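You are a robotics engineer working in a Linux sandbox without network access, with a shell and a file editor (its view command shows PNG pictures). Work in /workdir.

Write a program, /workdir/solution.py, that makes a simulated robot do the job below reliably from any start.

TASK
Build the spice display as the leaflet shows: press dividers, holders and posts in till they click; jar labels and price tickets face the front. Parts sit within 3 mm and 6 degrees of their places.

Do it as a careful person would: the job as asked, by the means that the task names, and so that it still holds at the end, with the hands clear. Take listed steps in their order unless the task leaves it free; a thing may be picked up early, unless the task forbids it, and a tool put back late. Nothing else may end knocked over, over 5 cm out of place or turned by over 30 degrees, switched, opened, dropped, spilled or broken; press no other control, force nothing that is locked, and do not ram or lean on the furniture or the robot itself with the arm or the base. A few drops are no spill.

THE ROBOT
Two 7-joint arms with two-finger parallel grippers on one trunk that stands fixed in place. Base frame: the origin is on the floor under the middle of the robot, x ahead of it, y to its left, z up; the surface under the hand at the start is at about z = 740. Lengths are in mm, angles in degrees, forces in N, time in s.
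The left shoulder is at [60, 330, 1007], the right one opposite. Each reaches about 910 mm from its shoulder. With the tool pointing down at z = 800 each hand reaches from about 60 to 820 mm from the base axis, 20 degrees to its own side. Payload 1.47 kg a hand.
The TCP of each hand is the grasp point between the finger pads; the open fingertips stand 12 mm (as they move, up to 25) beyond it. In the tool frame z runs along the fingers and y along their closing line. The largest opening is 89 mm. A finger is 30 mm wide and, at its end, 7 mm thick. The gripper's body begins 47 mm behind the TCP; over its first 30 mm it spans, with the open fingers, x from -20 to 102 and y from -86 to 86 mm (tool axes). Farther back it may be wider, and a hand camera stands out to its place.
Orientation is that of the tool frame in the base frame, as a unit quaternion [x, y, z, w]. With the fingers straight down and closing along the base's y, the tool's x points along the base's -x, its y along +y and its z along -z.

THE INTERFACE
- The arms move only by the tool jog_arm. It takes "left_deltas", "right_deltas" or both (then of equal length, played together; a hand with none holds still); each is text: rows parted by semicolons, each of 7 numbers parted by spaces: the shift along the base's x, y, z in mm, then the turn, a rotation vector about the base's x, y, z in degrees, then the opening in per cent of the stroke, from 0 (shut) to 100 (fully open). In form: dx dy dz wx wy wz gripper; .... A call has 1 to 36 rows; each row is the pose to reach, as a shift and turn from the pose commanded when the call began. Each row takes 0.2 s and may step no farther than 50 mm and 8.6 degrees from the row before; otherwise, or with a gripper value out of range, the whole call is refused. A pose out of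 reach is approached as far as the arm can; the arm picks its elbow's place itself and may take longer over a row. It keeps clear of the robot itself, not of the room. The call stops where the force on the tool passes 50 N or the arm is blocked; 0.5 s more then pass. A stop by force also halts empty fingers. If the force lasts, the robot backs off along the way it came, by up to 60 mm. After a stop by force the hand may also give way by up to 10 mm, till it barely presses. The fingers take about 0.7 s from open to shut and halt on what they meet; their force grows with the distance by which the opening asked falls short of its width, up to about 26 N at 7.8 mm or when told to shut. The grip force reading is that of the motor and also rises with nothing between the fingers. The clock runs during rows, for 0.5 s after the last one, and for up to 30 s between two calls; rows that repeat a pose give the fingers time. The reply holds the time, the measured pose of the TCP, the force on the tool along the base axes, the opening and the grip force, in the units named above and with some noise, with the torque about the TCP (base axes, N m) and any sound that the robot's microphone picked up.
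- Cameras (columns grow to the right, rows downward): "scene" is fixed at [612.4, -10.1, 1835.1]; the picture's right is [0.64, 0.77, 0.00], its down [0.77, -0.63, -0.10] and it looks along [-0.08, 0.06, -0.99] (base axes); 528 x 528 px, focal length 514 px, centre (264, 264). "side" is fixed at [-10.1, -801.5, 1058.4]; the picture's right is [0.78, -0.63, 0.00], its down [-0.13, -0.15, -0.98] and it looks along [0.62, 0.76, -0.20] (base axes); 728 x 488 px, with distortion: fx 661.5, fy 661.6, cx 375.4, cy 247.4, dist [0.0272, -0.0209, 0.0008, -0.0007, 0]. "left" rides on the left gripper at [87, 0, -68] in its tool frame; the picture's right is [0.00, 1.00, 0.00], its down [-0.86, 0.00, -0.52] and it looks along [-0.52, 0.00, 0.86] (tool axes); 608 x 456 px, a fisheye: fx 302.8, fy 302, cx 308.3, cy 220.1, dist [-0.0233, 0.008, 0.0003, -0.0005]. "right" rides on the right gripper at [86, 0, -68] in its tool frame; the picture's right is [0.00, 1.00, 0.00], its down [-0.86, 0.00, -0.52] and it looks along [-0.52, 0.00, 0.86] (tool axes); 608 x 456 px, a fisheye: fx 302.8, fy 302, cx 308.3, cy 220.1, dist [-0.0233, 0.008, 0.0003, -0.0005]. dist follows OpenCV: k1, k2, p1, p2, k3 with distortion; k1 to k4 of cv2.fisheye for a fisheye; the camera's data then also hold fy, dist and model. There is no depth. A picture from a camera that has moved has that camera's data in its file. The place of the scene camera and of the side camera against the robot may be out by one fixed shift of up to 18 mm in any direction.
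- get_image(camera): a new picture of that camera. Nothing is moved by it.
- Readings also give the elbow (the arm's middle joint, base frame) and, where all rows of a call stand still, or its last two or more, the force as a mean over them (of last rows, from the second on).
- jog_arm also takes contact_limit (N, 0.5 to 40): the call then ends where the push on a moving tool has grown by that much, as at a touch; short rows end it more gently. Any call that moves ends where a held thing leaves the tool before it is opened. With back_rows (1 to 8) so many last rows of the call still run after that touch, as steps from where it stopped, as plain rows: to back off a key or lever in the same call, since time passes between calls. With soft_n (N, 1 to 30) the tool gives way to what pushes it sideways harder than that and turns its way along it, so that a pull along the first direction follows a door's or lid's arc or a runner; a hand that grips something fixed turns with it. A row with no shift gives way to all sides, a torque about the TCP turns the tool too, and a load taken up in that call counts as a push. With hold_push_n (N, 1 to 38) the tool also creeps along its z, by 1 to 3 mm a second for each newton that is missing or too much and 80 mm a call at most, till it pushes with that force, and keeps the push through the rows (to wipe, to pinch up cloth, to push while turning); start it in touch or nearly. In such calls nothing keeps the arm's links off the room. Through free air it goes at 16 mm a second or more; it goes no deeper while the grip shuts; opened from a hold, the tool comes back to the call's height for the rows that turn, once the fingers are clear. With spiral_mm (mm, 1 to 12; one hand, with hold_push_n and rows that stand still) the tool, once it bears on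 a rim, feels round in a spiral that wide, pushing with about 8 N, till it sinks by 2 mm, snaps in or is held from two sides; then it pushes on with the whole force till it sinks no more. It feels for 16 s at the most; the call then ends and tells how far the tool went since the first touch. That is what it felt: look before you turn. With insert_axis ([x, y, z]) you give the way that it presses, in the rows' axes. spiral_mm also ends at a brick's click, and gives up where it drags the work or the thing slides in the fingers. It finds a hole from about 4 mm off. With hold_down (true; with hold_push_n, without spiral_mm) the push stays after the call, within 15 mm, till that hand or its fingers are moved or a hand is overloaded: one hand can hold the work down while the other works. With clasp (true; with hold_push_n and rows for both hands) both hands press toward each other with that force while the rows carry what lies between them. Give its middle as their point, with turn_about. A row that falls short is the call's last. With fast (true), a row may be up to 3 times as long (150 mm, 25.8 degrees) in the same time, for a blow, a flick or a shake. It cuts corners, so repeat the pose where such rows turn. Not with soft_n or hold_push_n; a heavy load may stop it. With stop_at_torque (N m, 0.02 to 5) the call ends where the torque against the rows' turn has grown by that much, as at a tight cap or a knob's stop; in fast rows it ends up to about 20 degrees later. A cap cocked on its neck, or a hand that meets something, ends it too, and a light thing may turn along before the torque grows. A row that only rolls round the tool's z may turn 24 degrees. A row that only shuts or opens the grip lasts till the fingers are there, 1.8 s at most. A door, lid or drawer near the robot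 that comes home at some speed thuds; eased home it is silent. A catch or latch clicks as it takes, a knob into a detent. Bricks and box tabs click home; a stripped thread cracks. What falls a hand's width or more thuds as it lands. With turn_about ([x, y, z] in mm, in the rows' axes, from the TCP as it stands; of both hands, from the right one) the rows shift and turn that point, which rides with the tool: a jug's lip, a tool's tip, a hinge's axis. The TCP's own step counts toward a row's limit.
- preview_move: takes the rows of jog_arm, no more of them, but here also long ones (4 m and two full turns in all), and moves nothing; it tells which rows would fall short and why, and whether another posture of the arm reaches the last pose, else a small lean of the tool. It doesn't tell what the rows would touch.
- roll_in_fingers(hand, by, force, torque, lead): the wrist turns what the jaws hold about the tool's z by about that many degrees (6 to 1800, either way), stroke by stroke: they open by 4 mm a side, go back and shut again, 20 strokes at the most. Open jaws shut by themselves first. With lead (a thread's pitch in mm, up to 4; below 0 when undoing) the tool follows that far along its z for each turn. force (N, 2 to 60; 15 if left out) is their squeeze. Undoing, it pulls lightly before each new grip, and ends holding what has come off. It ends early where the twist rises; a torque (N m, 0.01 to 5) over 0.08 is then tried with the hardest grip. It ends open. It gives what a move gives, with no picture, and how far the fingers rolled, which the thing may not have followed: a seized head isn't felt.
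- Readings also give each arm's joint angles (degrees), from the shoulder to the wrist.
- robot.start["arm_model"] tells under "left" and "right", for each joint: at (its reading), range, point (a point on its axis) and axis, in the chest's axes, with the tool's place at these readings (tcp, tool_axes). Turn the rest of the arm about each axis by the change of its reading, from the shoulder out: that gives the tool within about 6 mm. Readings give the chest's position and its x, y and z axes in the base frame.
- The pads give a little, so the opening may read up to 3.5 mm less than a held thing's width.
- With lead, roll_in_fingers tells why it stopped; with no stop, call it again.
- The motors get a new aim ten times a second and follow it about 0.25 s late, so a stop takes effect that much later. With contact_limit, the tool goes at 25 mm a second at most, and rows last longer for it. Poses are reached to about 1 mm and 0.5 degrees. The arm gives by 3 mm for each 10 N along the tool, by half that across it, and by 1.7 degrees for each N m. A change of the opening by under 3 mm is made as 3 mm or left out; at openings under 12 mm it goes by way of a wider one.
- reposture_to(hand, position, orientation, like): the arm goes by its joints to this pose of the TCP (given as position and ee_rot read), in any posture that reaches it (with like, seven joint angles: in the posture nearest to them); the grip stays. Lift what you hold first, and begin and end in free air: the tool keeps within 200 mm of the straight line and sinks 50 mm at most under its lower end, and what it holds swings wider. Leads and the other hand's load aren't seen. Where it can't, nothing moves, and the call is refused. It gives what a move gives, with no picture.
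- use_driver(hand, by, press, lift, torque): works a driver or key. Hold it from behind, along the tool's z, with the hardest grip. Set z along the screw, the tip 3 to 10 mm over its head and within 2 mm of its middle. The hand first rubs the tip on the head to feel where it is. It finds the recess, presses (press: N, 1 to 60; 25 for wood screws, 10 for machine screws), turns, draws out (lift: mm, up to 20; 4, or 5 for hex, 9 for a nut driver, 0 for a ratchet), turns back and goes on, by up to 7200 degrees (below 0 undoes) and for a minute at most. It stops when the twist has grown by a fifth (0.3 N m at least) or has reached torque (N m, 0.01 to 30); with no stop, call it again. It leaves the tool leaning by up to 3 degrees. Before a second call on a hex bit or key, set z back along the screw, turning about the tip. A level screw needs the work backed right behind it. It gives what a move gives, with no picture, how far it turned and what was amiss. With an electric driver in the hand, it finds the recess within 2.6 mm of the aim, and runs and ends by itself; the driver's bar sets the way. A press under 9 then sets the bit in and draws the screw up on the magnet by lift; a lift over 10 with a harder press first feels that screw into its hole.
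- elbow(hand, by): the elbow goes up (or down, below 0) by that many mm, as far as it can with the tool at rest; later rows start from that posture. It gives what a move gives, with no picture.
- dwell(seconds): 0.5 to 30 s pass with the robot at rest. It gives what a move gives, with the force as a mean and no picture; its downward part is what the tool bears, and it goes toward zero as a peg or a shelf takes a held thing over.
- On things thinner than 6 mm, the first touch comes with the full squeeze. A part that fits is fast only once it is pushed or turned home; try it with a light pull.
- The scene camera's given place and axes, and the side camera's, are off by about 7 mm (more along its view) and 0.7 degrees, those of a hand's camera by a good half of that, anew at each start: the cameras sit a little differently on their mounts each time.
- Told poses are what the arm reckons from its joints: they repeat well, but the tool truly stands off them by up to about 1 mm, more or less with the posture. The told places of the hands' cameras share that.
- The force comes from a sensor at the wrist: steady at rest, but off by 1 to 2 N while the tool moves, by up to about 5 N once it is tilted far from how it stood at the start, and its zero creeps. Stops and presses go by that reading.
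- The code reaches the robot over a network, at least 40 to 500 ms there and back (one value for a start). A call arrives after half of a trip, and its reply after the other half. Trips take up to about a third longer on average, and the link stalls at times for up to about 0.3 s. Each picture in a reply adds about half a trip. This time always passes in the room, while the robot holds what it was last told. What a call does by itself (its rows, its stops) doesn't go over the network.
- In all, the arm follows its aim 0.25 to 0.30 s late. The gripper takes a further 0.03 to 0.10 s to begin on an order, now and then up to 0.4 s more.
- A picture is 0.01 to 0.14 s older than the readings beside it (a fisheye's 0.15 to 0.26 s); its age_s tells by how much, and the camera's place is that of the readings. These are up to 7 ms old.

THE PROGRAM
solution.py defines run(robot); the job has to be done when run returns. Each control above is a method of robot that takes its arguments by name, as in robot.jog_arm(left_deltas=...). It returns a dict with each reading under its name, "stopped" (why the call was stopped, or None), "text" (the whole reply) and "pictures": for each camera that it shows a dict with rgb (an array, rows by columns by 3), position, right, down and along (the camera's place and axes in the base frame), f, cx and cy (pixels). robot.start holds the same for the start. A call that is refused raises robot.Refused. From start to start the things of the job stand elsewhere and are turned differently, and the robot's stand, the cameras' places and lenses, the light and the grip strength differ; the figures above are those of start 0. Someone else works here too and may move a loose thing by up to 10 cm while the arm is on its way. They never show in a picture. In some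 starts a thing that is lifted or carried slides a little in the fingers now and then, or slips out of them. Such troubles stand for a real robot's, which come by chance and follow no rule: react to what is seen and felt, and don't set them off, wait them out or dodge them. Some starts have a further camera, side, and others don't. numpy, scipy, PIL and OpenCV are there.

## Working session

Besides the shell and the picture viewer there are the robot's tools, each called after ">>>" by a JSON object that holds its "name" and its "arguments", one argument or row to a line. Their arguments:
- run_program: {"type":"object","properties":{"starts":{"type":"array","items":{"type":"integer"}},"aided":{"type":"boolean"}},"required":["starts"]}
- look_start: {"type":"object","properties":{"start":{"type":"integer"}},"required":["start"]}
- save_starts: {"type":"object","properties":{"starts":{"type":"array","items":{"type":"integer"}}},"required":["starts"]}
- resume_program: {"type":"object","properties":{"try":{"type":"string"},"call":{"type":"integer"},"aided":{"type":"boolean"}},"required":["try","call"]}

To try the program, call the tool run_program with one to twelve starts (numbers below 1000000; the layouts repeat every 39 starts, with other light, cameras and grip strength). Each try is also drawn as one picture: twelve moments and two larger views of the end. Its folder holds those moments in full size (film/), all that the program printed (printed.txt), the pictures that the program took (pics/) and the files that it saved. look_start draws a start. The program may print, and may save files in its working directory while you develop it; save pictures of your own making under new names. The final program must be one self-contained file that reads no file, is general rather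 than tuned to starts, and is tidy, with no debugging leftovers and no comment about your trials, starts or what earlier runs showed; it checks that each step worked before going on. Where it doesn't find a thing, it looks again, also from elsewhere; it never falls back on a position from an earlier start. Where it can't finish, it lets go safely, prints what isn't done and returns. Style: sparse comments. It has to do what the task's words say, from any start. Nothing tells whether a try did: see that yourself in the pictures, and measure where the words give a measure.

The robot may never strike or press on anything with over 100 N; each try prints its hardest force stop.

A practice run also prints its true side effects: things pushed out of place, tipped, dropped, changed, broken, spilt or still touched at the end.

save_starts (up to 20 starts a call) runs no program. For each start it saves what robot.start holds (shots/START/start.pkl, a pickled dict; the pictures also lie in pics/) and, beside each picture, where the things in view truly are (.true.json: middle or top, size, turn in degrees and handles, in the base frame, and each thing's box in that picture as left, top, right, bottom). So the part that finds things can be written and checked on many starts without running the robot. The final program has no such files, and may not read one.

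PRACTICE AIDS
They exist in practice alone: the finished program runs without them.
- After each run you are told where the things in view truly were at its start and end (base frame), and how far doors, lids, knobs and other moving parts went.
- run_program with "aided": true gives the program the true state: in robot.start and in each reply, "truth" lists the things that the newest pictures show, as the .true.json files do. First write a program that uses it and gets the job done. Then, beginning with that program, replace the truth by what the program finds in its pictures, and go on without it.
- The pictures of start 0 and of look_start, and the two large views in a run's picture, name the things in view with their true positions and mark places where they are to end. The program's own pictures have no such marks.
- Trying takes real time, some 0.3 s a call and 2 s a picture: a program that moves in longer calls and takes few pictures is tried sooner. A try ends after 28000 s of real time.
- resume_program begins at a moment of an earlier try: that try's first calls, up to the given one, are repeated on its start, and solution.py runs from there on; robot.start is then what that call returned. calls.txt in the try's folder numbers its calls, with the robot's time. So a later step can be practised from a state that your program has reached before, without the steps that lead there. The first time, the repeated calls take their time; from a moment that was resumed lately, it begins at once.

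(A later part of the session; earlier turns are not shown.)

```bash
cd /workdir && cat src/e_look.py src/d_plan.py
```

```text
# ---------------------------------------------------------------- keeping track of things

ZONE = Shape([box((-200, 170), 480, (-18, 140)), Prism([(0, 120), (0, 400), (330, 400), (330, 250)], -400, 400, axis=1)], 50)
MAT_SLOTS = {'divider': MAT_DIVIDERS, 'post': MAT_POSTS, 'holder': MAT_HOLDERS, 'ticket': MAT_TICKETS}
SURE = {'divider': .85, 'post': .7, 'holder': .85, 'ticket': .9, 'jar': .88, 'sign': .85}


class Scene(Rig):
    """Finds the things on the table and keeps their poses up to date."""

    def __init__(self, robot):
        super().__init__(robot)
        self.base = self.lanes = None
        self.mats = {}
        self.parts = [Thing('jar', colour=c) for c in COLOURS for _ in JAR_ROWS] + [Thing('sign')]
        self.parts += [Thing(kind) for kind in PRESSED for _ in MAT_SLOTS[kind]] + [Thing('ticket', colour=c) for c in COLOURS]

    def known(self, but=None):
        return [t for t in self.things if t.pose is not None and t is not but and t.kind != 'zone']

    def nearest_arms(self, point, azimuth=180):
        """The free arms, by their nearness to that side of the point."""
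        return sorted((arm for arm in self.arms if not arm.held), key=lambda arm: norm(arm.shoulder - point - 120 * heading(azimuth)))

    def overview(self):
        view = View(self.picture('scene'))
        view.blockers = [body for arm in self.arms for body in arm.bodies()]
        note('look', self, view)  #dev
        return view

    def find_base(self):
        """A view that shows the base's holes, and the base's rough pose."""
        for arm in self.arms:
            arm.park()
        looks = [self.overview] + [functools.partial(arm.watch, np.array([x, y * arm.outward, self.table]), [180], 70, 400)
                                   for x, y in ((550, 0), (700, 100), (450, 250)) for arm in self.arms]
        for look in looks:
            if view := look():
                count, T = match_holes(view, self.table + TABLE_TO_BASE)
                if count > 8:
                    return view, T
        raise Trouble('the base was not found')

    def survey(self, twist):
        """Finds everything, and how the hand cameras sit; twist turns the ring of views."""
        self.things, self.mats, self.lanes = list(self.parts), {}, None
        for part in self.parts:
            part.pose = None
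        first, T = self.find_base()
        self.base, zone = Thing('base', T), Thing('zone', pose(T[:3, 3]), shape=ZONE)
        self.things += [self.base, zone]
        first.white = plate_colour([first], T)
        rough = sorted(find_mats([first], self.base, self.table), key=lambda M: -M[1, 3])
        if len(rough) < 2:
            rough = [T @ flat(-20, y, TABLE_TO_MAT - TABLE_TO_BASE) for y in (300, -300)]
        plate, sides = [], []
        for arm, M in zip(self.arms, rough):
            own = np.degrees(np.arctan2(*(arm.shoulder - T[:3, 3])[1::-1]))
            plate.append([view for aim, azimuth, elevation, distance in (
                ((0, 0, 0), own, 45, 290), ((-30, 40, 0), own - 80, 70, 250), ((0, -50, 0), own, 88, 230),
                ((-30, -40, 0), own + 80, 70, 250), ((-20, 50, 0), 180, 55, 250))
                if (view := arm.watch(moved(T, aim), [azimuth + twist], elevation, distance, 30, True))])
            sides.append([view for aim, azimuth, elevation, distance in (
                ((30, 0, 0), -90 * arm.outward, 65, 270), ((0, 0, 0), 180, 45, 300), ((0, 0, 0), 180, 75, 330),
                ((40, 60 * arm.outward, 0), 90 * arm.outward, 65, 270))
                if (view := arm.watch(moved(M, aim), [azimuth + twist], elevation, distance, fresh=True))])
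            arm.park()
        self.base.pose, mounts, counts = calibrate(plate, T)
        if min(counts) < 3:
            raise Trouble('the hand cameras did not see the base well enough')
        self.table = self.base.pose[2, 3] - TABLE_TO_BASE
        for arm, mount, near, far in zip(self.arms, mounts, plate, sides):
            arm.mount, arm.white = mount, plate_colour(near, self.base.pose)
            for view in near + far:
                view.pose, view.white = view.anchor @ mount, arm.white
        first.pose = shifted(first.pose, (self.base.pose - T)[:3, 3])
        self.lay_out(first, sum(plate, []), sides)
        self.things.remove(zone)

    def lay_out(self, first, plate, sides):
        """Finds the mats, the leaflet and the parts in the survey's views."""
        mats = find_mats([first] + sum(sides, []), self.base, self.table)
        if len(mats) < 2:
            raise Trouble('the two mats were not found')
        views = {id(M): max(sides, key=lambda side: -norm(side[0].eye - M[:3, 3])) for M in mats}
        warmth = lambda M: sum(level_map(seen := views[id(M)], [likeness(v, c) for v in seen], M[:3, 3] + 84 * Z, 130, 5)[0].sum()
                               for c in ('red', 'yellow'))
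        for kind, M in zip(('parts mat', 'jar mat'), sorted(mats, key=warmth)):
            mat = self.mats[kind] = Thing(kind, M)
            mat.views = views[id(M)]
            mat.pose = fit(mat, mat.views, self.known(), (6, 6, 0, 0, 0, 2))[0]
            self.things.append(mat)
        leaflet, met = find_leaflet([first] + plate[::2], self.known(), self.base, self.table)
        self.things.append(leaflet)
        self.lanes = lane_colours(leaflet, plate, self.known(leaflet))
        for azimuth, arm in itertools.product((0, 25), self.arms):
            if not self.lanes and (view := arm.watch(moved(leaflet.pose, (20, -105, 40)), [yaw_of(leaflet.pose) + 180 + azimuth], 40, 280)):
                leaflet.pose = find_leaflet([first, view], self.known(leaflet), self.base, self.table)[0].pose
                self.lanes = lane_colours(leaflet, [view], self.known(leaflet))
        if not self.lanes:
            raise Trouble("the leaflet's plan could not be read")
        for part in self.parts:
            mat = self.mats['jar mat' if part.colour else 'parts mat']
            part.last, others = mat.pose[:3, 3], self.known()
            for slot in MAT_SLOTS.get(part.kind, ()):
                if all(norm(t.pose[:3, 3] - moved(mat.pose, slot)) > 10 for t in others if t in self.parts):
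                    seen = Sighting(Blotch(part, mat.views, others), others, mat.pose @ pose(slot), (1, 1, .3, .3, .3, 1))
                    if seen.worth > (.75 if part.colour else .5) and (not part.colour or seen.share > 0):
                        part.pose, part.views = seen.pose, list(mat.views)
                        break
            if part.pose is None:
                self.spot(part, mat.views, part.last, 320)
        for part in self.parts:
            if part.pose is None:
                self.hunt(part)
        note('layout', *[f'\n{t} {ps(t.pose)}' for t in self.things])  #dev

    def spot(self, part, views, centre, reach):
        return self.accept(part, views, search(part, views, self.known(part), self.table, centre, reach))

    def accept(self, part, views, found, leeway=0.0):
        note('best', part, found and found.pose, found and found.worth, [view.id for view in views])  #dev
        if not found or found.worth < SURE[part.kind] - leeway:
            return False
        part.pose, part.views = found.pose, list(views)
        self.read_print(part)
        note('found', part, part.pose, found.worth)  #dev
        return True

    def surround(self, centre, distance, elevation=55):
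        """Views of a place from above and from three sides."""
        views, twist = [], RNG.uniform(-20, 20)
        for azimuth, rise in ((180, 85), (130, elevation), (-130, elevation), (0, 65)):
            looks = (arm.watch(centre, [azimuth + twist], rise, distance, fresh=True) for arm in self.nearest_arms(centre, azimuth))
            views += itertools.islice(filter(None, looks), 1)
        return self.anchor(views) if views and norm(centre - self.base.centre) < 170 else views

    def hunt(self, part):
        """Looks for a lost part from several sides, near where it last was and then farther off."""
        places = [part.last] + [t.pose[:3, 3] + (0, y, 0) for t in (*self.mats.values(), self.base) for y in (110, -110)]
        for centre in sorted(places, key=lambda place: norm(place - part.last)):
            for distance, reach, leeway in ((270, 220, 0), (200, 50, .15)):
                centre = np.r_[centre[:2], self.table + 30]
                views = self.surround(centre, distance)
                found = len(views) > 1 and search(part, views, self.known(part), self.table, centre, reach)
                if self.accept(part, views, found, leeway):
                    return self.review(views, part)
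                if not found or found.worth < SURE[part.kind] - .35:
                    break
                centre = moved(found.pose, part.shape.centre)
                part.hints = [found.pose] + part.hints[-3:]
        raise Trouble(f'the {part} was not found')

    def read_print(self, part):
        """Turns the part's pose to match its label or print, and tells whether that is beyond doubt."""
        others = self.known(part)
        if part.kind == 'jar':
            part.pose, margin = facing_label(part, part.pose, part.views, others)
        elif part.kind in ('ticket', 'sign'):
            part.pose, margin = upright_print(part, part.pose, part.views, others)
        else:
            return True
        note('print', part, part.pose, margin, [view.id for view in part.views])  #dev
        return margin > CLEAR

    def study(self, part):
        """Takes further looks till the part's label or print is beyond doubt."""
        for i in range(4):
            if self.read_print(part):
                return
            lying = abs(part.pose[2, 2]) < .7
            normal = heading(180 + (LABEL * (-1) ** i if part.kind == 'jar' else 180 * (i % 2)))
            points = normal * (part.shape.hi[0] + 3) + np.linspace(.3, .6, 4)[:, None] * part.shape.hi * Z
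            azimuth = np.degrees(np.arctan2(*(part.pose[:3, :3] @ normal)[1::-1]))
            for arm in self.nearest_arms(part.centre)[:1]:
                view = (arm.watch(part.centre, [azimuth], 75, 200, 90, True) if lying
                        else arm.watch(part.centre, [azimuth], 42, 200, 45, True, part, points))
                if view and not self.confirm(part, view, i > 0):
                    self.hunt(part)

    def confirm(self, part, view, lenient=False):
        """Corrects a resting part's pose by a new view, or finds where it has been moved; failing that, the part is lost.

        With lenient it is enough that the view does not speak against the pose.
        """
        others, spread = self.known(part), (2, 2, .3, .3, .3, 2.5)
        blotch = Blotch(part, [view], others)
        seen = Sighting(blotch, others, part.pose, spread)
        if seen.worth > SURE[part.kind] - .15 and norm(moved(seen.pose, part.shape.centre) - part.centre) < 4:
            part.views = part.views + [view]
            part.pose = Sighting(Blotch(part, part.views[-4:], others), others, seen.pose, spread).pose
        elif not (lenient and blotch.share(part.pose) > -.1 or self.spot(part, [view], part.centre, 130)):
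            part.lose()
        return part.pose is not None

    def review(self, views, but=None):
        """Looks again for the loose parts that these views do not show where they were."""
        for part in self.parts:
            if part.pose is None or part is but or part.placed and part.kind in PRESSED or any(part is arm.held for arm in self.arms):
                continue
            near = [view for view in views if norm(view.eye - part.centre) < 330 and view.inside(view.project(part.centre), 25)]
            if near and part.kind != 'post' and Blotch(part, near, self.known(part)).share(part.pose) < -.1:
                note('gone', part, part.pose)  #dev
                part.last, before = part.centre, (part.pose, part.views)
                if self.spot(part, near, part.last, 130) and norm(part.centre - part.last) < 7:
                    part.pose, part.views = before
                part.placed &= part.pose is before[0]

    def anchor(self, views):
        """Follows the base, which lies loose, then shifts each camera till the base falls where its picture shows it."""
        base, others = self.base, self.known(self.base)
        riders = [t for t in self.parts if t.placed and t.kind in ('divider', 'post')]
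        for spread in ((1, 1, 0, 0, 0, .5), (4, 4, 0, 0, 0, 2.5), (12, 12, 0, 0, 0, 6)):
            T, met, length = fit(base, views, others, spread, riders=riders)
            if met > .5 and length > 100:
                for part in self.parts:
                    if part.placed:
                        part.pose = T @ inv(base.pose) @ part.pose
                base.pose = T
                break
        note('base', base.pose, met, length)  #dev
        for view in views:
            T, met, length = fit(base, [view], others, (.6, .6, .6, 0, 0, 0), riders=riders)
            if met > .45 and length > 100:
                view.sag = (base.pose - T)[:3, 3]
                view.pose = shifted(view.pose, view.sag)
        return views


# ---------------------------------------------------------------- grasps

# For each part: the closing line, the width along it, and points for the pads,
# each with how far the fingertips go past it and a cost.
PINCHES = {
    'divider': [(Y, 5, [((0, 0, 30), 10, 0), ((0, 0, 30), 4, 2), ((32, 0, 26), 10, 2), ((-32, 0, 26), 10, 2)]),
                (Z, 40, [((0, 0, 20), 3, 4)])],
    'post': [(heading(a), 13, [((0, 0, 98), 12, 0)] + [((0, 0, z), 4.5, 2 + abs(z - 60) / 30) for z in (60, 90, 30, 112, 6)])
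             for a in range(0, 180, 30)],
    'holder': [(X, 9, [((0, 0, 13), 8, 0), ((0, 0, 16), 5, .4)]),
               (Y, 52, [((0, 0, z), 4, 3 + abs(z - 10) / 6) for z in (10, 17, 3, 24, -4)])],
    'ticket': [(X, 2, [((0, 0, 31), 6, 0), ((0, 0, 33), 3, .5)] + [((0, y, z), 4, 4) for y in (-17, 17) for z in (5, 20)]),
               (Y, 44, [((0, 0, z), -1, 6 + abs(z - 14) / 5) for z in (14, 8, 22, 28)]),
               (Z, 36, [((0, y, 17.8), -1, 7 + abs(y) / 5) for y in (0, 10, -10)])],
    'jar': [(heading(a), 46, [((0, 0, 76), 9, 0), ((0, 0, 79), 4.5, 1), ((0, 0, 36), 10, 3)]) for a in range(0, 180, 15)]
           + [(heading(a), 46, [(s * heading(a + 90) + 76 * Z, 9, .5) for s in (8, -8)]) for a in (45, 135)],
    'sign': [(X, 12, [((0, y, 42), 12, abs(y) / 30) for y in (0, 45, -45)]),
             (Z, 55, [((0, y, 27.5), 6, 3 + abs(y) / 45) for y in (0, 45, -45)])],
}
TURNS = {'divider': (0, 180), 'holder': (0, 180), 'sign': (0, 180), 'post': range(0, 360, 30)}
HOVER = 30


def apart(a, b, within=12.0):
    return min(a.distance(moved(b.pose, b.shape.points), within), b.distance(moved(a.pose, a.shape.points), within))


def hand_at(T, gap):
    return Thing('hand', T, shape=gripper(round(gap)))


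def backed(T, distance):
    return shifted(T, -distance * T[:3, 2])


class Grasp:
    """A way to hold a part: the pose of the tool in the part's frame."""

    def __init__(self, kind, tcp, width, cost=0.0):
        self.kind, self.tcp, self.width, self.cost = kind, tcp, width, cost

    def possible(self):
        return apart(hand_at(self.tcp, self.width + 2), Thing(self.kind, np.eye(4))) > .3


@functools.cache
def grasps(kind):
    found = []
    for axis, width, points in PINCHES[kind]:
        for (point, past, cost), degrees, s in itertools.product(points, range(0, 360, 15), (1, -1)):
            approach = turn(axis, degrees) @ (X if axis[2] else -Z)
            R = np.c_[np.cross(s * axis, approach), s * axis, approach]
            found.append(Grasp(kind, pose(point + approach * (past - fingertip(width)), R), width, cost))
    return found


class Stance:
    """An arm holding a part, by a grasp, where the part rests or is to rest."""

    def __init__(self, arm, grasp, where, placing):
        self.arm, self.grasp, self.where, self.placing = arm, grasp, where, placing
        self.tcp = where @ grasp.tcp
        self.tilt = angle(self.tcp[:3, 2], -Z)
        self.way = unit(Z - self.tcp[:3, 1] * self.tcp[2, 1])
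        facing = np.arctan2(-self.tcp[0, 1], self.tcp[1, 1]) - np.arctan2(*(self.tcp[:3, 3] - arm.shoulder)[1::-1])
        self.twist = wrap(np.degrees(facing) - 180)
        stretch = max(norm(self.tcp[:3, 3] - 247 * self.tcp[:3, 2] - arm.shoulder) - 660, 0)
        self.cost = (grasp.cost / 2 + (self.tilt / (22 if placing else 32)) ** 2 + (self.twist / 170) ** 4 + (stretch / 55) ** 2
                     + (not placing) * max(-arm.outward * self.tcp[1, 3], 0) / 100)
        self.gap = self.extra = None

    def hover(self):
        """The tool's pose with the fingertips above the part's top."""
        top = moved(self.where, SHAPES[self.grasp.kind].corners)[:, 2].max()
        return shifted(self.tcp, self.way * (top + HOVER - moved(self.tcp, gripper(round(self.gap)).corners)[:, 2].min()))

    def judge(self, obstacles):
        """Picks the opening to come or leave with, and returns the further cost of tight room; inf if it can't be done."""
        if self.extra is None:
            self.extra = self.tightness(obstacles)
        return self.extra

    def tightness(self, obstacles):
        arm, width = self.arm, self.grasp.width
        if norm(self.tcp[:3, 3] - 247 * self.tcp[:3, 2] - arm.shoulder) > 725 or not self.grasp.possible:
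            return np.inf
        near = [t for t in obstacles if norm(t.centre - self.tcp[:3, 3]) < t.shape.radius + 260]
        if (least := self.spare(self.tcp, width + 1, near)) < 0:
            return np.inf
        for h in (0, 90):
            if (q := arm.posture(shifted(self.tcp, h * self.way))) is None or arm.link_room(q, obstacles) < AMPLE:
                return np.inf
        for cost, more in enumerate((16, 11, 7, 4) if self.placing else (26, 18, 12, 8, 5)):
            self.gap = min(max(width + more, 13), 88)
            if min(self.spare(shifted(self.tcp, h * self.way), self.gap, near) for h in (0, 12, 30, 55, 85)) >= min(more / 8, 2):
                return (.15 if self.placing else .35) * cost + .1 * max(5 - least, 0)
        return np.inf

    def spare(self, T, gap, obstacles):
        """Room beyond the least that the fingers need, and that the rest of the hand needs."""
        hand = hand_at(T, gap)
        points, fingers = moved(T, hand.shape.points), hand.shape.points[:, 2] > fingertip(gap) - 43
        floors = [t for t in obstacles if t.kind in FLOORS]
        if self.arm.rig.room(points[fingers], floors, 2) < 1.2:
            return -1.0
        spare = self.arm.rig.room(points[~fingers], obstacles, 11) - 5
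        for thing in obstacles:
            if thing not in floors and norm(thing.centre - T[:3, 3]) < thing.shape.radius + 90 and spare >= 0:
                spare = min(spare, apart(hand, thing) - 1)
        return spare


def cheapest(options, obstacles, count=1):
    """Of (cost, stances) options, those few that cost least once their stances are judged."""
    best = []
    for cost, stances in sorted(options, key=lambda option: option[0]):
        if len(best) >= count and cost >= best[count - 1][0]:
            break
        for stance in sorted(stances, key=lambda s: s.extra is None):
            if (cost := cost + stance.judge(obstacles)) == np.inf:
                break
        else:
            best = sorted(best + [(cost, stances)], key=lambda option: option[0])
    return best[:count]


def meeting(give, take, obstacles):
    """A pose in free air at which the part can pass from one grasp to the other, with its cost; None if there is none."""
    a, b = give.grasp.tcp, take.grasp.tcp
    if not 25 < angle(a[:3, 2], b[:3, 2]) < 125:
        return None
    room = min(apart(hand_at(backed(U, d), one.grasp.width + 16), hand_at(V, two.grasp.width), 15)
               for U, V, one, two in ((b, a, take, give), (a, b, give, take)) for d in (0, 20, 45))
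    if room < 4:
        return None
    down, across = unit(a[:3, 2] + b[:3, 2]), unit(a[:3, 2] - b[:3, 2])
    middle = give.arm.rig.base.pose[:3, 3] * (1, 0, 1)
    level = Rotation.align_vectors([-Z, unit(take.arm.shoulder - give.arm.shoulder)], [down, across])[0].as_matrix()
    choices = itertools.product((0, 25, -25, 50, -50), (0, 20, -20), (-105, -50, 10), (90, 140, 190, 240))
    for spin, lean, x, z in sorted(choices, key=lambda c: abs(c[0]) / 25 + abs(c[1]) / 20 + c[2] / 60 + c[3] / 70)[:60]:
        R = turn(Z, spin) @ turn(X, lean) @ level
        M = pose(middle + (x, 0, z) - R @ (a + b)[:3, 3] / 2, R)
        poses = [(s.arm, backed(M @ s.grasp.tcp, d)) for s in (give, take) for d in (0, 55)]
        if all(arm.rig.room(moved(T, gripper(60).points), obstacles, 25) >= 25 and arm.posture(T) is not None for arm, T in poses):
            return M, (15 - room) / 8 + (abs(spin) + abs(lean)) / 60
    return None


class Plan:
    """How a part gets to its goal: taken up by one stance, set down by another, between hands at meet if they differ."""

    def __init__(self, cost, pick, place, meet=None):
        self.cost, self.pick, self.place, self.meet = cost, pick, place, meet


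def plan(arms, part, goals, obstacles, holding=None):
    """The best plan to bring the part to one of the goals, or None. holding: the stance of an arm that has it already."""
    goals = [goal @ flat(0, 0, 0, yaw) for goal in goals for yaw in TURNS.get(part.kind, (0,))]
    places_by = lambda arm, grasp: [s for goal in goals if goal[2, :3] @ grasp.tcp[:3, 2] < -.62 for s in [Stance(arm, grasp, goal, True)]]
    if holding:
        picks = [holding]
    elif any(apart(Thing(part.kind, shifted(part.pose, h * Z)), t) < min(apart(part, t), 0) - 1
             for h in (10, 25, 45) for t in obstacles if t.kind in PINCHES and not t.placed):
        return None
    else:
        picks = [Stance(arm, grasp, part.pose, False) for grasp in grasps(part.kind) for arm in arms
                 if part.pose[2, :3] @ grasp.tcp[:3, 2] < -.48 and abs(part.pose[2, :3] @ grasp.tcp[:3, 1]) < .5]
    direct = cheapest([(pick.cost + place.cost + abs(pick.twist - place.twist) / 200, (pick, place))
                       for pick in picks for place in places_by(pick.arm, pick.grasp)], obstacles)
    plans = [Plan(cost, *stances) for cost, stances in direct]
    for arm in arms:
        if plans and min(p.cost for p in plans) < 6:
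            break
        gives = cheapest([(s.cost, (s,)) for s in picks if s.arm is arm], obstacles, 24)
        takes = gives and cheapest([(s.cost, (s,)) for grasp in grasps(part.kind) for s in places_by(arm.other, grasp)], obstacles, 24)
        for cost, give, take in sorted(((a + b + 4, give, take) for a, (give,) in gives for b, (take,) in takes), key=lambda o: o[0]):
            if plans and cost >= min(p.cost for p in plans) - .5:
                break
            if met := meeting(give, take, obstacles):
                plans.append(Plan(cost + met[1], give, take, met[0]))
    return min(plans, key=lambda p: p.cost, default=None)
```

```bash
cd /workdir && cat src/b_vision3.py src/b_vision2.py
```

```text
# ---------------------------------------------------------------- print

def paper(view, points, normals, others):
    """How much like white paper a face looks at those points, and how much each reading counts."""
    uv = view.project(points)
    facing = np.clip((unit(view.eye - points) * normals).sum(1) - .15, 0, 1)
    seen = view.inside(uv) & (facing > 0)
    seen[seen] = unhidden(view.eye, points[seen], others + view.blockers, 1.5)
    L = sample(logs(view), uv)
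    tint = np.hypot(L[:, 0] - L[:, 1], L[:, 1] - L[:, 2] - .03)
    return soft(-tint, -.19, .07), facing * seen * 200 / norm(view.eye - points)


# How much paler than the coloured band above it a label's field is, in a mix of channels that is 1 at half way.
PALER = {'red': (-2.9, 1.75, 1.15), 'yellow': (-1.3, -1.3, 2.6), 'green': (6, -8.6, 2.6)}
CLEAR = 3.2


def label_turn(jar, T, views, others):
    """The turn about the jar's axis that brings its front onto the label's middle, and how clearly that is seen."""
    degrees = np.arange(0, 360, 2.)
    normals = heading(degrees + 180)
    points = moved(T, normals[:, None] * 23.2 + np.outer((48, 50, 52, 22, 27, 32, 36, 40), Z))
    votes = 0
    for view in views:
        uv = view.project(points)
        seen = view.inside(uv) & unhidden(view.eye, points.reshape(-1, 3), others + view.blockers, 1.5).reshape(-1, 8)
        pale = np.ma.array(sample(logs(view), uv) @ PALER[jar.colour], mask=~seen)
        label = soft(np.ma.median(pale[:, 3:], 1) - np.ma.median(pale[:, :3], 1), 1, .4) - .5
        towards = view.eye - points[:, 4]
        votes += label.filled(0) * np.clip((unit(towards) * (normals @ T[:3, :3].T)).sum(1) - .2, 0, .5) * 400 / np.maximum(norm(towards), 150)
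    score = np.clip(LABEL - abs(wrap(degrees - degrees[:, None])), -1, 1) @ votes
    best = degrees[score.argmax()]
    return wrap(best), score.max() - score[abs(wrap(degrees - best)) > 12].max()


def label_end(T, views, others):
    """The small turn about a jar's axis that brings the end of its label's white field onto the one seen; 0 if none is."""
    degrees = np.arange(-13, 13.1, .5)
    drops, whole = np.zeros(len(degrees)), 0
    for view, side in itertools.product(views, (1, -1)):
        normals = heading(180 + side * LABEL + degrees)
        points = moved(T, normals[:, None] * 23.2 + np.outer(np.arange(21, 43), Z))
        uv, towards = view.project(points), view.eye - points.mean((0, 1))
        rows = (view.inside(uv) & unhidden(view.eye, points.reshape(-1, 3), others + view.blockers, 1).reshape(len(uv), -1)).all(0)
        facing = unit(towards) @ T[:3, :3] @ unit(normals.mean(0))
        if facing > .5 and rows.any():
            blue, weight = np.exp(sample(logs(view), uv[:, rows])[..., 2]).mean(1), rows.sum() * facing * 200 / norm(towards)
            drops, whole = drops - weight * side * np.gradient(blue) / blue.max(), whole + weight
    drops = ndimage.gaussian_filter1d(drops, 2)
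    if whole < 1.5 or drops.max() < .02 * whole:
        return 0.0
    peak = np.maximum(drops - .6 * drops.max(), 0) * (abs(degrees - degrees[drops.argmax()]) < 5)
    return degrees @ peak / peak.sum()


def facing_label(jar, T, views, others):
    """The pose T turned to match the jar's label, and how clearly that is seen."""
    degrees, margin = label_turn(jar, T, views, others)
    T = T @ flat(0, 0, 0, degrees)
    return T @ flat(0, 0, 0, label_end(T, views, others)), margin


def upright_print(thing, T, views, others):
    """Of the poses that give a ticket or the sign the same outline as T, the one that matches its print, and how clearly."""
    low, high = (5, 19), (25, 33)
    if thing.kind == 'sign':
        low, high = (34, 43), (12, 21)
    grid = np.array([(y, z) for y in np.linspace(-.6, .6, 17) * thing.shape.hi[1] for z in np.linspace(0, 1, 5)])
    middle, depth = pose(thing.shape.centre), 6 if thing.kind == 'sign' else 1
    options = []
    for R in [np.eye(3), turn(X, 180)] + [turn(Y, 180), turn(Z, 180)] * (thing.kind == 'ticket'):
        U, score = T @ middle @ pose(R=R) @ inv(middle), 0
        for view, side, band in itertools.product(views, (-1, 1), (low, high)):
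            points = np.c_[np.full(len(grid), side * depth), grid[:, 0], np.interp(grid[:, 1], (0, 1), band)]
            white, weight = paper(view, moved(U, points), side * U[:3, 0], others)
            score += ((white - .3) * weight).sum() * (band is low and (side < 0 or thing.kind == 'sign'))
        options.append((score, U))
    (best, U), (second, _) = sorted(options, key=lambda option: -option[0])[:2]
    return U if best > options[0][0] + 1 else T, best - second


def lane_colours(leaflet, views, others):
    """The colours of the three lanes from the left, as the leaflet's plan shows them; None if it is unclear."""
    face = leaflet.pose @ pose(R=turn(Y, 30))
    points = moved(face, [(-1, y + d, z) for y in (-81, -104.5, -128) for d in (-3, 0, 3) for z in (28, 34, 40, 46, 52)])
    votes = np.zeros((3, 3))
    for view in views:
        uv = view.project(points)
        seen = view.inside(uv) & unhidden(view.eye, points, others + view.blockers, 2)
        L = sample(logs(view), uv)
        a, b = L[:, 0] - L[:, 1], L[:, 1] - L[:, 2]
        votes += (seen * np.array([a > .3, (b > .5) & (abs(a - .1) < .2), a < -.15])).reshape(3, 3, -1).sum(2)
    (best, order), (second, _) = sorted((-votes[order, range(3)].sum(), order) for order in itertools.permutations(range(3)))[:2]
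    note('lanes', votes.ravel())  #dev
    return [COLOURS[i] for i in order] if second - best > 8 and votes[order, range(3)].min() > 3 else None


# ---------------------------------------------------------------- search

# The axes of a part that can point up when it is at rest, each with the turns that look different.
RESTS = {'divider': [(Z, 180), (Y, 360)], 'post': [(Z, 1), (X, 360)], 'ticket': [(Z, 180), (X, 360)],
         'holder': [(Z, 180), (X, 360), (-Z, 180), (Y, 360)], 'jar': [(Z, 1), (X, 360), (-Z, 1)], 'sign': [(Z, 180), (X, 180)]}
ROUND = ('jar', 'post')


def floor_under(point, things, table):
    for thing in things:
        if thing.kind in FLOORS and (abs(moved(inv(thing.pose), point)[:2]) < thing.shape.hi[:2]).all():
            return thing.pose[2, 3]
    return table


def level_map(views, maps, centre, reach, step):
    """The mean of the views' maps on the level of centre, and the points it was taken at."""
    ticks = np.arange(-reach, reach + 1, step)
    grid = centre + np.stack(np.meshgrid(ticks, ticks, [0], indexing='ij'), -1)[:, :, 0]
    return sum(sample(E, view.project(grid)) for view, E in zip(views, maps)) / len(views), grid


def guesses(blotch, others, table, centre, reach):
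    """Poses at rest, within reach of centre, wherever a patch of the thing's colour could be it."""
    shape, kind, poses = blotch.thing.shape, blotch.thing.kind, []
    painted = shape.skin[shape.skin[:, 2] > PAINTED_FROM.get(kind, -99), :3].mean(0)
    ring = abs(norm(np.stack(np.indices((91, 91)), -1) - 45) * 3 - min(shape.radius, 60) - 15) < 10
    for up, period in RESTS[kind]:
        R = turn(X, 180) if up[2] < 0 else turn(np.cross(up, Z), 90)
        height = (R @ painted)[2] - (shape.corners @ up).min()
        E, grid = level_map(blotch.views, [m[0] for m in blotch.maps], np.r_[centre[:2], table + 8 + height], reach + 90, 3)
        E = (cv2.GaussianBlur(E, (0, 0), np.sort(shape.hi - shape.lo)[1] / 13)
             - 2 * cv2.filter2D(np.maximum(E, 0), -1, ring / ring.sum()))
        tops = np.argwhere((E == ndimage.maximum_filter(E, 7)) & (norm((grid - centre)[..., :2]) < reach))
        for i, j in sorted(tops, key=lambda top: -E[tuple(top)])[:8]:
            point = np.r_[grid[i, j, :2], floor_under(grid[i, j], others, table) + height]
            poses += [flat(*point, yaw) @ pose(-R @ painted, R) for yaw in range(0, period, 15)]
    return np.reshape(poses, (-1, 4, 4))


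def levelled(T, up):
    """The axes of T, turned by the least that makes that direction of its own point up."""
    return Rotation.align_vectors([Z], [T[:3, :3] @ up])[0].as_matrix() @ T[:3, :3]


def at_rest(thing, T, others, table):
    """The nearest pose in which the thing lies or stands flat on what is under it."""
    up = max((axis * s for axis, _ in RESTS[thing.kind] for s in (1, -1)), key=lambda axis: T[2, :3] @ axis)
    if thing.kind in ROUND and abs(T[2, 2]) < .7:
        up = unit(T[2, :3] * (1, 1, 0))
    R, centre = levelled(T, up), moved(T, thing.shape.centre)
    U = pose(centre - R @ thing.shape.centre, R)
    U[2, 3] = floor_under(centre, others, table) - (thing.shape.corners @ up).min()
    return U


class Sighting:
    """A thing fitted to the views from a first guess, with how far the pictures bear it out."""

    def __init__(self, blotch, others, start, spread):
        if blotch.thing.kind in ROUND and start[2, 2] > .9:
            spread = (*spread[:5], 0)
        self.pose, self.met, self.length = fit(blotch.thing, blotch.views, others, spread, start=start)
        self.share, self.spill = blotch.share(self.pose), blotch.spill(self.pose)
        self.worth = self.met + .5 * self.share - .6 * self.spill - 15 / (self.length + 15)
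        if self.pose[2, 2] < .99:
            points = moved(self.pose, blotch.thing.shape.points)
            self.worth -= max(-min(t.distance(points, 0) for t in others) - 3, 0) / 10
        note('sight', blotch.thing, self.pose, self.met, self.length, self.share, self.spill, self.worth)  #dev


def let_down(shape, poses, others, table):
    """The poses lowered or raised till they touch what is under them."""
    cell = lambda points: (points[..., :2] - poses[0, :2, 3]) / 2 + 150
    tops = np.full((300, 300), table, np.float32)
    solids = [moved(t.pose, prism.corners) for t in others if t.kind != 'leaflet' for prism in t.shape.prisms]
    for corners in sorted(solids, key=lambda corners: corners[:, 2].max()):
        cv2.fillConvexPoly(tops, cv2.convexHull(np.int32(cell(corners))), corners[:, 2].max())
    points = RNG.permutation(shape.points)[:200] @ poses[:, :3, :3].transpose(0, 2, 1) + poses[:, None, :3, 3]
    poses[:, 2, 3] -= (points[..., 2] - sample(tops, cell(points))).min(1)
    return poses


def tumbled(shape, seed, others, table, count=3000):
    """Random poses round the seed, half of them turned much as it is, on or a little sunk into what is under them."""
    scatter = lambda lo, hi: RNG.standard_normal((count, 3)) * RNG.uniform(lo, hi, (count, 1))
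    twists = np.c_[scatter(1, 12 + shape.radius / 4), scatter(0, 25)]
    twists[::2, 3:] = Rotation.random(count // 2, RNG).as_rotvec(degrees=True)
    poses = let_down(shape, nudged(seed, moved(seed, shape.centre), np.eye(3), twists), others, table)
    poses[:, 2, 3] -= RNG.uniform(-18, 18, count).clip(0)
    return poses


def best_of(blotch, others, poses, count, per_place, tilt=1):
    """Sightings from the likeliest few of the poses that differ from each other."""
    shape, chosen, is_round = blotch.thing.shape, [], blotch.thing.kind in ROUND
    score, whole = blotch(poses)
    for T in poses[np.argsort(-score / np.sqrt(whole + 1))[:600]]:
        near = [U for U in chosen if norm(moved(U, shape.centre) - moved(T, shape.centre)) < shape.radius]
        alike = any(T[:3, 2] @ U[:3, 2] > .8 and (is_round or abs(T[:3, 0] @ U[:3, 0]) > .8) for U in near)
        if len(chosen) < count and len(near) < per_place and not alike:
            chosen.append(T)
    chosen = [blotch.improve(T, (5 + shape.radius / 10,) * 2 + (2 + tilt / 4, tilt, tilt, 8)) for T in chosen]
    spread = (2.5, 2.5, 1.3 + tilt / 8, 1.2 + tilt / 3, 1.2 + tilt / 3, 4)
    return [Sighting(blotch, others, T, spread) for T in chosen if blotch.share(T) > 0]


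def search(thing, views, others, table, centre, reach):
    """The best sighting of the thing within reach of centre, or None."""
    blotch, shape, found = Blotch(thing, views, others), thing.shape, []
    best = lambda: max(found, key=lambda sighting: sighting.worth)
    for count, per_place in ((5, 2), (6, 6)):
        if len(poses := guesses(blotch, others, table, centre, reach)):
            found += best_of(blotch, others, poses, count, per_place)
        if found:
            centre, reach = moved(best().pose, shape.centre), shape.radius * .6
    if len(views) > 2 and (thing.hints or found and best().worth < 1):
        fallen = [let_down(shape, np.array([T]), others, table)[0] for T in thing.hints[-1:]]
        found += [Sighting(blotch, others, T, (3,) * 6) for T in thing.hints + fallen]
        for seed in fallen + [best().pose]:
            found += best_of(blotch, others, tumbled(shape, seed, others, table), 5, 4, tilt=9)
        for i in range(16):
            T = sorted(found, key=lambda sighting: -sighting.worth)[i % 2].pose
            T = nudged(T, moved(T, shape.centre), np.eye(3), RNG.standard_normal((1, 6)) * (2, 2, 2, 6, 6, 6))[0]
            found.append(Sighting(blotch, others, T, (3, 3, 3, 7, 7, 7)))
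    if not found:
        return None
    wide = 3 + shape.radius / 15
    for _ in range(2):
        found.append(Sighting(blotch, others, best().pose, (wide, wide, 3, 4, 4, 4)))
    if thing.kind in PRESSED:
        flip = pose(shape.hi[2] * Z, turn(Y, 180))
        found += [Sighting(blotch, others, best().pose @ flip @ pose(h * Z), (2, 2, 2, 2, 2, 2)) for h in (0, shape.lo[2])]
    resting = Sighting(blotch, others, at_rest(thing, best().pose, others, table), (2, 2, .3, .3, .3, 3))
    return resting if resting.worth > best().worth - .07 else best()


def find_mats(views, base, table):
    """Rough places of the blue mats, taken to face roughly the way that the base does."""
    E, grid = level_map(views, [evidence(view, 'blue', [base]) for view in views], np.r_[base.pose[:2, 3], table + TABLE_TO_MAT], 700, 5)
    best = []
    for yaw in yaw_of(base.pose) + np.arange(-60, 61, 3):
        x, y = (np.stack(np.indices((101, 101)) * 5. - 250, -1) @ turn(Z, yaw)[:2, :2]).transpose(2, 0, 1)
        outside = np.maximum(abs(x) - 145, abs(y) - 120)
        S = cv2.filter2D(E, -1, ((outside < 0) * 1. - (abs(outside - 15) < 15)).astype(np.float32), borderType=cv2.BORDER_CONSTANT)
        best += [(S[i, j], flat(*grid[i, j], yaw)) for i, j in np.argwhere((S == ndimage.maximum_filter(S, 41)) & (S > 500))]
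    mats = []
    for _, T in sorted(best, key=lambda option: -option[0]):
        if all(norm((T - U)[:3, 3]) > 220 for U in mats):
            mats.append(T)
    return mats[:2]


def find_leaflet(views, others, base, table):
    """The leaflet behind the base: a pale face that rises from bare table."""
    leaflet = Thing('leaflet')
    poses = np.array([base.pose @ flat(x, y, table - base.pose[2, 3], yaw) for x in range(100, 400, 12)
                      for y in range(-300, 301, 20) for yaw in range(-32, 33, 4)])
    face = [(.58 * z, y, z) for z in (8, 20, 45, 80) for y in np.linspace(-195, 195, 9)]
    beside = [(x, y, 0) for x in (-10, -25) for y in np.linspace(-195, 195, 9)] + [(x, y, 0) for x in (0, 20, 40) for y in (-235, 235)]
    points = np.array(face + beside) @ poses[:, :3, :3].transpose(0, 2, 1) + poses[:, None, :3, 3]
    signs = np.r_[np.ones(len(face)), np.full(len(beside), -1.5)]
    score = sum(sample(evidence(view, 'pale', others), view.project(points)) @ signs for view in views)
    fits = [fit(leaflet, views, others, (8, 14, 0, 0, 0, 2), start=T) for T in poses[np.argsort(-score)[:4]]]
    leaflet.pose, met, _ = max(fits, key=lambda result: result[1])
    return leaflet, met


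# ---------------------------------------------------------------- colour

def soft(x, edge, width):
    return .5 + .5 * np.tanh((x - edge) / width)


@functools.lru_cache(8)
def logs(view):
    blurred = cv2.GaussianBlur(view.rgb.astype(np.float32), (0, 0), .7)
    return np.log((blurred + 6) / (view.white + 6)).astype(np.float32)


@functools.lru_cache(40)
def likeness(view, paint):
    """For each pixel, from 0 to 1, how like that paint it is; the base plate counts as white."""
    if paint == 'ground':
        return np.maximum(likeness(view, 'blue'), likeness(view, 'wood'))
    if paint == 'any':
        return 1 - likeness(view, 'ground')
    if paint == 'busy':
        grey = cv2.GaussianBlur(view.rgb.mean(2), (0, 0), .8)
        odd = abs(np.log((grey + 6) / (cv2.medianBlur(grey.astype(np.uint8), 25) + 6.5)))
        return soft(cv2.GaussianBlur(odd, (0, 0), 2), .06, .025).astype(np.float32)
    L = cv2.GaussianBlur(logs(view), (0, 0), .6)
    a, b, light = L[..., 0] - L[..., 1], L[..., 1] - L[..., 2], L.mean(2)
    grey = lambda width: soft(-abs(a + b + .03), -width, .06) * soft(-abs(a - b), -.22, .06)
    return {
        'red': lambda: soft(a, .48, .1),
        'yellow': lambda: soft(b, .62, .12) * soft(-abs(a - .2), -.25, .08),
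        'green': lambda: soft(b - a, .42, .1) * soft(-a, .2, .08),
        'blue': lambda: soft(-a - b, .31, .06) * soft(-b, .07, .05) * soft(light, -1.75, .15),
        'wood': lambda: soft(a + b, .28, .07) * soft(-abs(b - a - .1), -.22, .06) * soft(-b, -.52, .08) * soft(light, -1.5, .2),
        'white': lambda: grey(.2) * soft(light, -.6, .15),
        'pale': lambda: grey(.22) * soft(light, -1.15, .15),
        'dark': lambda: np.maximum(grey(.34) * soft(-light, 1.1, .15), soft(-light, 1.7, .15) * soft(-abs(a - b), -.3, .1)),
    }[paint]().astype(np.float32)


@functools.lru_cache(40)
def usable(view):
    """The pixels that lie inside the lens's field and are not taken up by the robot."""
    return view.inside(np.stack(np.indices(view.rgb.shape[:2])[::-1], -1), 1) & ~covered(view, view.blockers)


def covered(view, things, grow=2):
    """The pixels that the things take up."""
    mask = np.zeros(view.rgb.shape[:2], np.uint8)
    for thing in things:
        for prism in thing.shape.prisms:
            points = moved(thing.pose, prism.frame)
            ahead = unit(points - view.eye) @ view.pose[:3, 2]
            if ahead.max() > .3:
                uv = view.project(points[ahead > -.1])
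                cv2.fillConvexPoly(mask, cv2.convexHull(np.round(uv).astype(np.int32)), 1)
    return cv2.dilate(mask, np.ones((2 * grow + 1,) * 2, np.uint8)) > 0


def lined(view, things):
    """The pixels on and beside the edges of the things."""
    mask = np.zeros(view.rgb.shape[:2], np.uint8)
    for thing in things:
        edges = thing.shape.edges
        edges = edges[~thing.shape.hides_own(moved(inv(thing.pose), view.eye), edges[:, :3])]
        ends = edges[:, None, :3] + edges[:, None, 3:6] * edges[:, None, 12:] * [[-.5], [.5]]
        cv2.polylines(mask, np.round(view.project(moved(thing.pose, ends))).astype(np.int32), False, 1, 7)
    return mask > 0


def evidence(view, paint, others):
    """For each pixel: up to 1 for the paint, down to -1 for other paints and bare table, mat or base, 0 on other known things.

    On the white base, a pale thing shows only by its marks and shading.
    """
    bases = [t for t in others if t.kind == 'base']
    plate = covered(view, bases, 1)
    against = [likeness(view, 'wood')]
    if paint != 'blue':
        against += [likeness(view, 'blue'), plate * likeness(view, 'white')]
    if paint in COLOURS:
        against += [likeness(view, colour) for colour in COLOURS if colour != paint]
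    E = likeness(view, paint) - np.max(against, 0)
    if paint in ('pale', 'any'):
        E[plate] = ((2 * likeness(view, 'busy') - 1) * ~lined(view, bases))[plate]
    E[covered(view, [t for t in others if t.kind not in FLOORS])] = 0
    return E * usable(view)


def nudged(T, centre, frame, twists):
    """Poses T after each shift and turn (about centre), given in the axes of frame."""
    R = Rotation.from_rotvec(twists[:, 3:] @ frame.T, degrees=True).as_matrix()
    poses = np.tile(np.eye(4), (len(twists), 1, 1))
    poses[:, :3, :3] = R @ T[:3, :3]
    poses[:, :3, 3] = centre + twists[:, :3] @ frame.T + R @ (T[:3, 3] - centre)
    return poses


def maximise(score, size, rounds=7, count=200):
    """Cross-entropy search round 0, with a first spread of 1."""
    mean, root = np.zeros(size), np.eye(size)
    for _ in range(rounds):
        trials = mean + RNG.standard_normal((count, size)) @ root
        trials[0] = mean
        values = score(trials)
        best = trials[np.argsort(-values)[:count // 10]]
        root = np.linalg.cholesky(.75 * np.cov(best.T).reshape(size, size) + .25 * root.T @ root + 1e-9 * np.eye(size)).T
        mean = best[:5].mean(0)
    return mean


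class Blotch:
    """Judges poses of a thing by the colours that its faces would cover."""

    def __init__(self, thing, views, others):
        self.thing, self.views = thing, views
        self.alike = [t for t in others if t.kind == 'base' and thing.paint in ('pale', 'any')]
        skin = thing.shape.skin
        keep = np.random.default_rng(1).permutation(len(skin))[:260]
        self.skin, self.area = skin[keep], skin[keep, 6] * len(skin) / len(keep)
        self.main = self.skin[:, 2] > PAINTED_FROM.get(thing.kind, -99)
        self.maps = [[evidence(view, paint, others) for paint in (thing.paint, 'any')[:2 - self.main.all()]] for view in views]

    def __call__(self, poses):
        """For each pose, the area that speaks for it less that against, and the whole area in sight."""
        R = poses[:, :3, :3].transpose(0, 2, 1)
        points, normals = self.skin[:, :3] @ R + poses[:, None, :3, 3], self.skin[:, 3:6] @ R
        score = whole = 0
        for view, maps in zip(self.views, self.maps):
            facing = np.maximum((unit(view.eye - points) * normals).sum(2), 0) * self.area * np.where(self.main, 1, .15)
            uv = view.project(points)
            E = np.where(self.main, sample(maps[0], uv), sample(maps[-1], uv))
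            score, whole = score + (facing * E).sum(1), whole + (facing * abs(E)).sum(1)
        return score / len(self.views), whole / len(self.views)

    def share(self, T):
        """From -1 to 1: how far the colours agree with that pose; near 0 also where little of it is seen."""
        score, whole = self(T[None])
        return score[0] / (whole[0] + .02 * self.area.sum())

    def spill(self, T):
        """How much of the thing's paint lies close round it, as with a patch of something larger."""
        there = [Thing(self.thing.kind, T)]
        rings = [maps[0][covered(view, there, 7) & ~covered(view, there, 3) & ~covered(view, self.alike)]
                 for view, maps in zip(self.views, self.maps)]
        ring = np.concatenate(rings)
        return np.maximum(ring, 0).sum() / (abs(ring).sum() + 1)

    def improve(self, T, spread):
        centre, spread = moved(T, self.thing.shape.centre), np.array(spread, float)
        poses = lambda x: nudged(T, centre, np.eye(3), x * spread)
        pull = .001 * self.area.sum()
        return poses(maximise(lambda x: self(poses(x))[0] - pull * (x * x).sum(1), 6, count=120)[None])[0]


# ---------------------------------------------------------------- edges

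TRUST = 40


class Outline:
    """The edges of a thing that a view should show, and the image edges found across each of them."""

    def __init__(self, thing, T, view, others, moves, reach):
        edges = thing.shape.edges
        eye = moved(inv(T), view.eye)
        towards = eye - edges[:, :3]
        first, second = (edges[:, 6:9] * towards).sum(1) > 0, (edges[:, 9:12] * towards).sum(1) > 0
        bend = (edges[:, 6:9] * edges[:, 9:12]).sum(1)
        keep = (first != second) | (first & second & ((bend < .8) | (bend > .9999)))
        keep[keep] = ~thing.shape.hides_own(eye, edges[keep, :3])
        points = moved(T, edges[:, :3])
        keep[keep] = view.inside(view.project(points[keep]), 5)
        keep[keep] = unhidden(view.eye, points[keep], others, .3) & unhidden(view.eye, points[keep], view.blockers, 1.5)
        edges, points, rim = edges[keep], points[keep], (first != second)[keep]
        self.keep = keep  #dev
        uv = view.project(points)
        along = view.project(points + edges[:, 3:6] @ T[:3, :3].T) - uv
        self.weight = np.minimum(norm(along) * edges[:, 12], 8) / 4 * np.where(rim, 1, .6)
        along = unit(along)
        across = along[:, ::-1] * (1, -1)
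        outward = view.project(points + (edges[:, 6:9] + edges[:, 9:12]) @ T[:3, :3].T) - uv
        across *= np.where((across * outward).sum(1) < 0, -1, 1)[:, None]
        self.uv, self.across = uv, across  #dev
        self.slopes = np.stack([((view.project(moved(U, edges[:, :3])) - uv) * across).sum(1) for U in moves], 1) * 20
        steps = np.arange(-reach - 2, reach + 2.1, .5)
        line = uv[:, None] + across[:, None] * steps[:, None]
        profile = sum(sample(logs(view), line + along[:, None] * t) for t in (-2, -.7, .7, 2)) / 4
        change, contrast = (norm(values[:, 2:] - values[:, :-2]) for values in (np.exp(profile), profile[:, 1:-1]))
        before, here, after = change[:, :-2], change[:, 1:-1], change[:, 2:]
        strength = ((here > before) & (here >= after)) * (contrast ** 2 / (contrast ** 2 + .003 + .25 * contrast)) ** .7
        if thing.paint not in ('any', 'pale') or thing.kind == 'holder':
            inner = sample(likeness(view, thing.paint), line[:, 2:-2] - 1.5 * across[:, None])
            painted = rim & (edges[:, 2] > PAINTED_FROM.get(thing.kind, -99) - 1)
            strength *= np.where(painted[:, None], .45 + .75 * inner, 1)
        place = steps[2:-2] + .25 * (before - after) / np.minimum(before - 2 * here + after, -1e-9)
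        best = np.argsort(-strength, 1)[:, :6]
        self.found, self.strength = np.take_along_axis(place, best, 1), np.take_along_axis(strength, best, 1)


def fit(thing, views, others, spread, frame=np.eye(3), start=None, riders=()):
    """Lays the edges of the thing, and of riders fixed to it, on those in the views.

    spread tells how far off it may be, in mm and degrees along and about the frame's axes.
    Returns the pose, the share of the edges that was met, and the length of edge in sight (px).
    """
    start = thing.pose if start is None else start
    centre = moved(start, thing.shape.centre)
    basis = np.diag(np.array(spread, float))[np.array(spread) > 0]
    at = lambda x: nudged(start, centre, frame, np.atleast_2d(x) @ basis)
    x, size = np.zeros(len(basis)), len(basis)
    pixels = max(view.f[0] / norm(centre - view.eye) for view in views)
    wide = 2.2 * pixels * np.hypot(max(spread[:3]), np.radians(max(spread[3:])) * thing.shape.radius * .7)
    for scale, blur in ((1, 1.3), (.3, .9), (0, .7)):
        reach = int(np.clip(wide * scale + 3, 4, 30))
        outlines = [Outline(one, at(x)[0] @ link, view, [t for t in others if t is not one], at(x + np.eye(size) / 20) @ link, reach)
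                    for one, link in [(thing, np.eye(4))] + [(r, inv(thing.pose) @ r.pose) for r in riders] for view in views]
        weight, slopes, found, strength = (np.concatenate([getattr(o, name) for o in outlines])
                                           for name in ('weight', 'slopes', 'found', 'strength'))
        if (length := 4 * weight.sum()) < 16:
            return start, 0.0, 0.0
        # Neighbouring samples err together, so that long edges count for no more than this.
        weight *= min(1, TRUST / weight.sum())
        step = np.zeros(size)
        if scale:
            grid = np.arange(-reach - 3, reach + 3.1, .5)
            table = (strength[..., None] * np.exp(-.5 * ((grid - found[..., None]) / blur) ** 2)).max(1)
            rows = np.arange(len(table))

            def score(trials):
                index = np.clip(np.round((trials * scale @ slopes.T - grid[0]) * 2), 0, len(grid) - 1).astype(int)
                return table[rows, index] @ weight - .5 * ((x + trials * scale) ** 2).sum(1)

            step = scale * maximise(score, size, count=500)
        for _ in range(6):
            miss = found - (slopes @ step)[:, None]
            pull = strength * np.exp(-.5 * (miss / blur) ** 2)
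            pick = np.arange(len(miss)), pull.argmax(1)
            w = weight * pull[pick] / blur ** 2
            step += np.linalg.solve(slopes.T @ (w[:, None] * slopes) + np.eye(size), slopes.T @ (w * miss[pick]) - x - step)
        x = x + step
    met = weight @ (np.minimum(strength / .25, 1) * np.exp(-.5 * (miss / .9) ** 2)).max(1) / weight.sum()
    note('fit', thing, start, at(x)[0], met, length, [view.id for view in views])  #dev
    return at(x)[0], met, length
```

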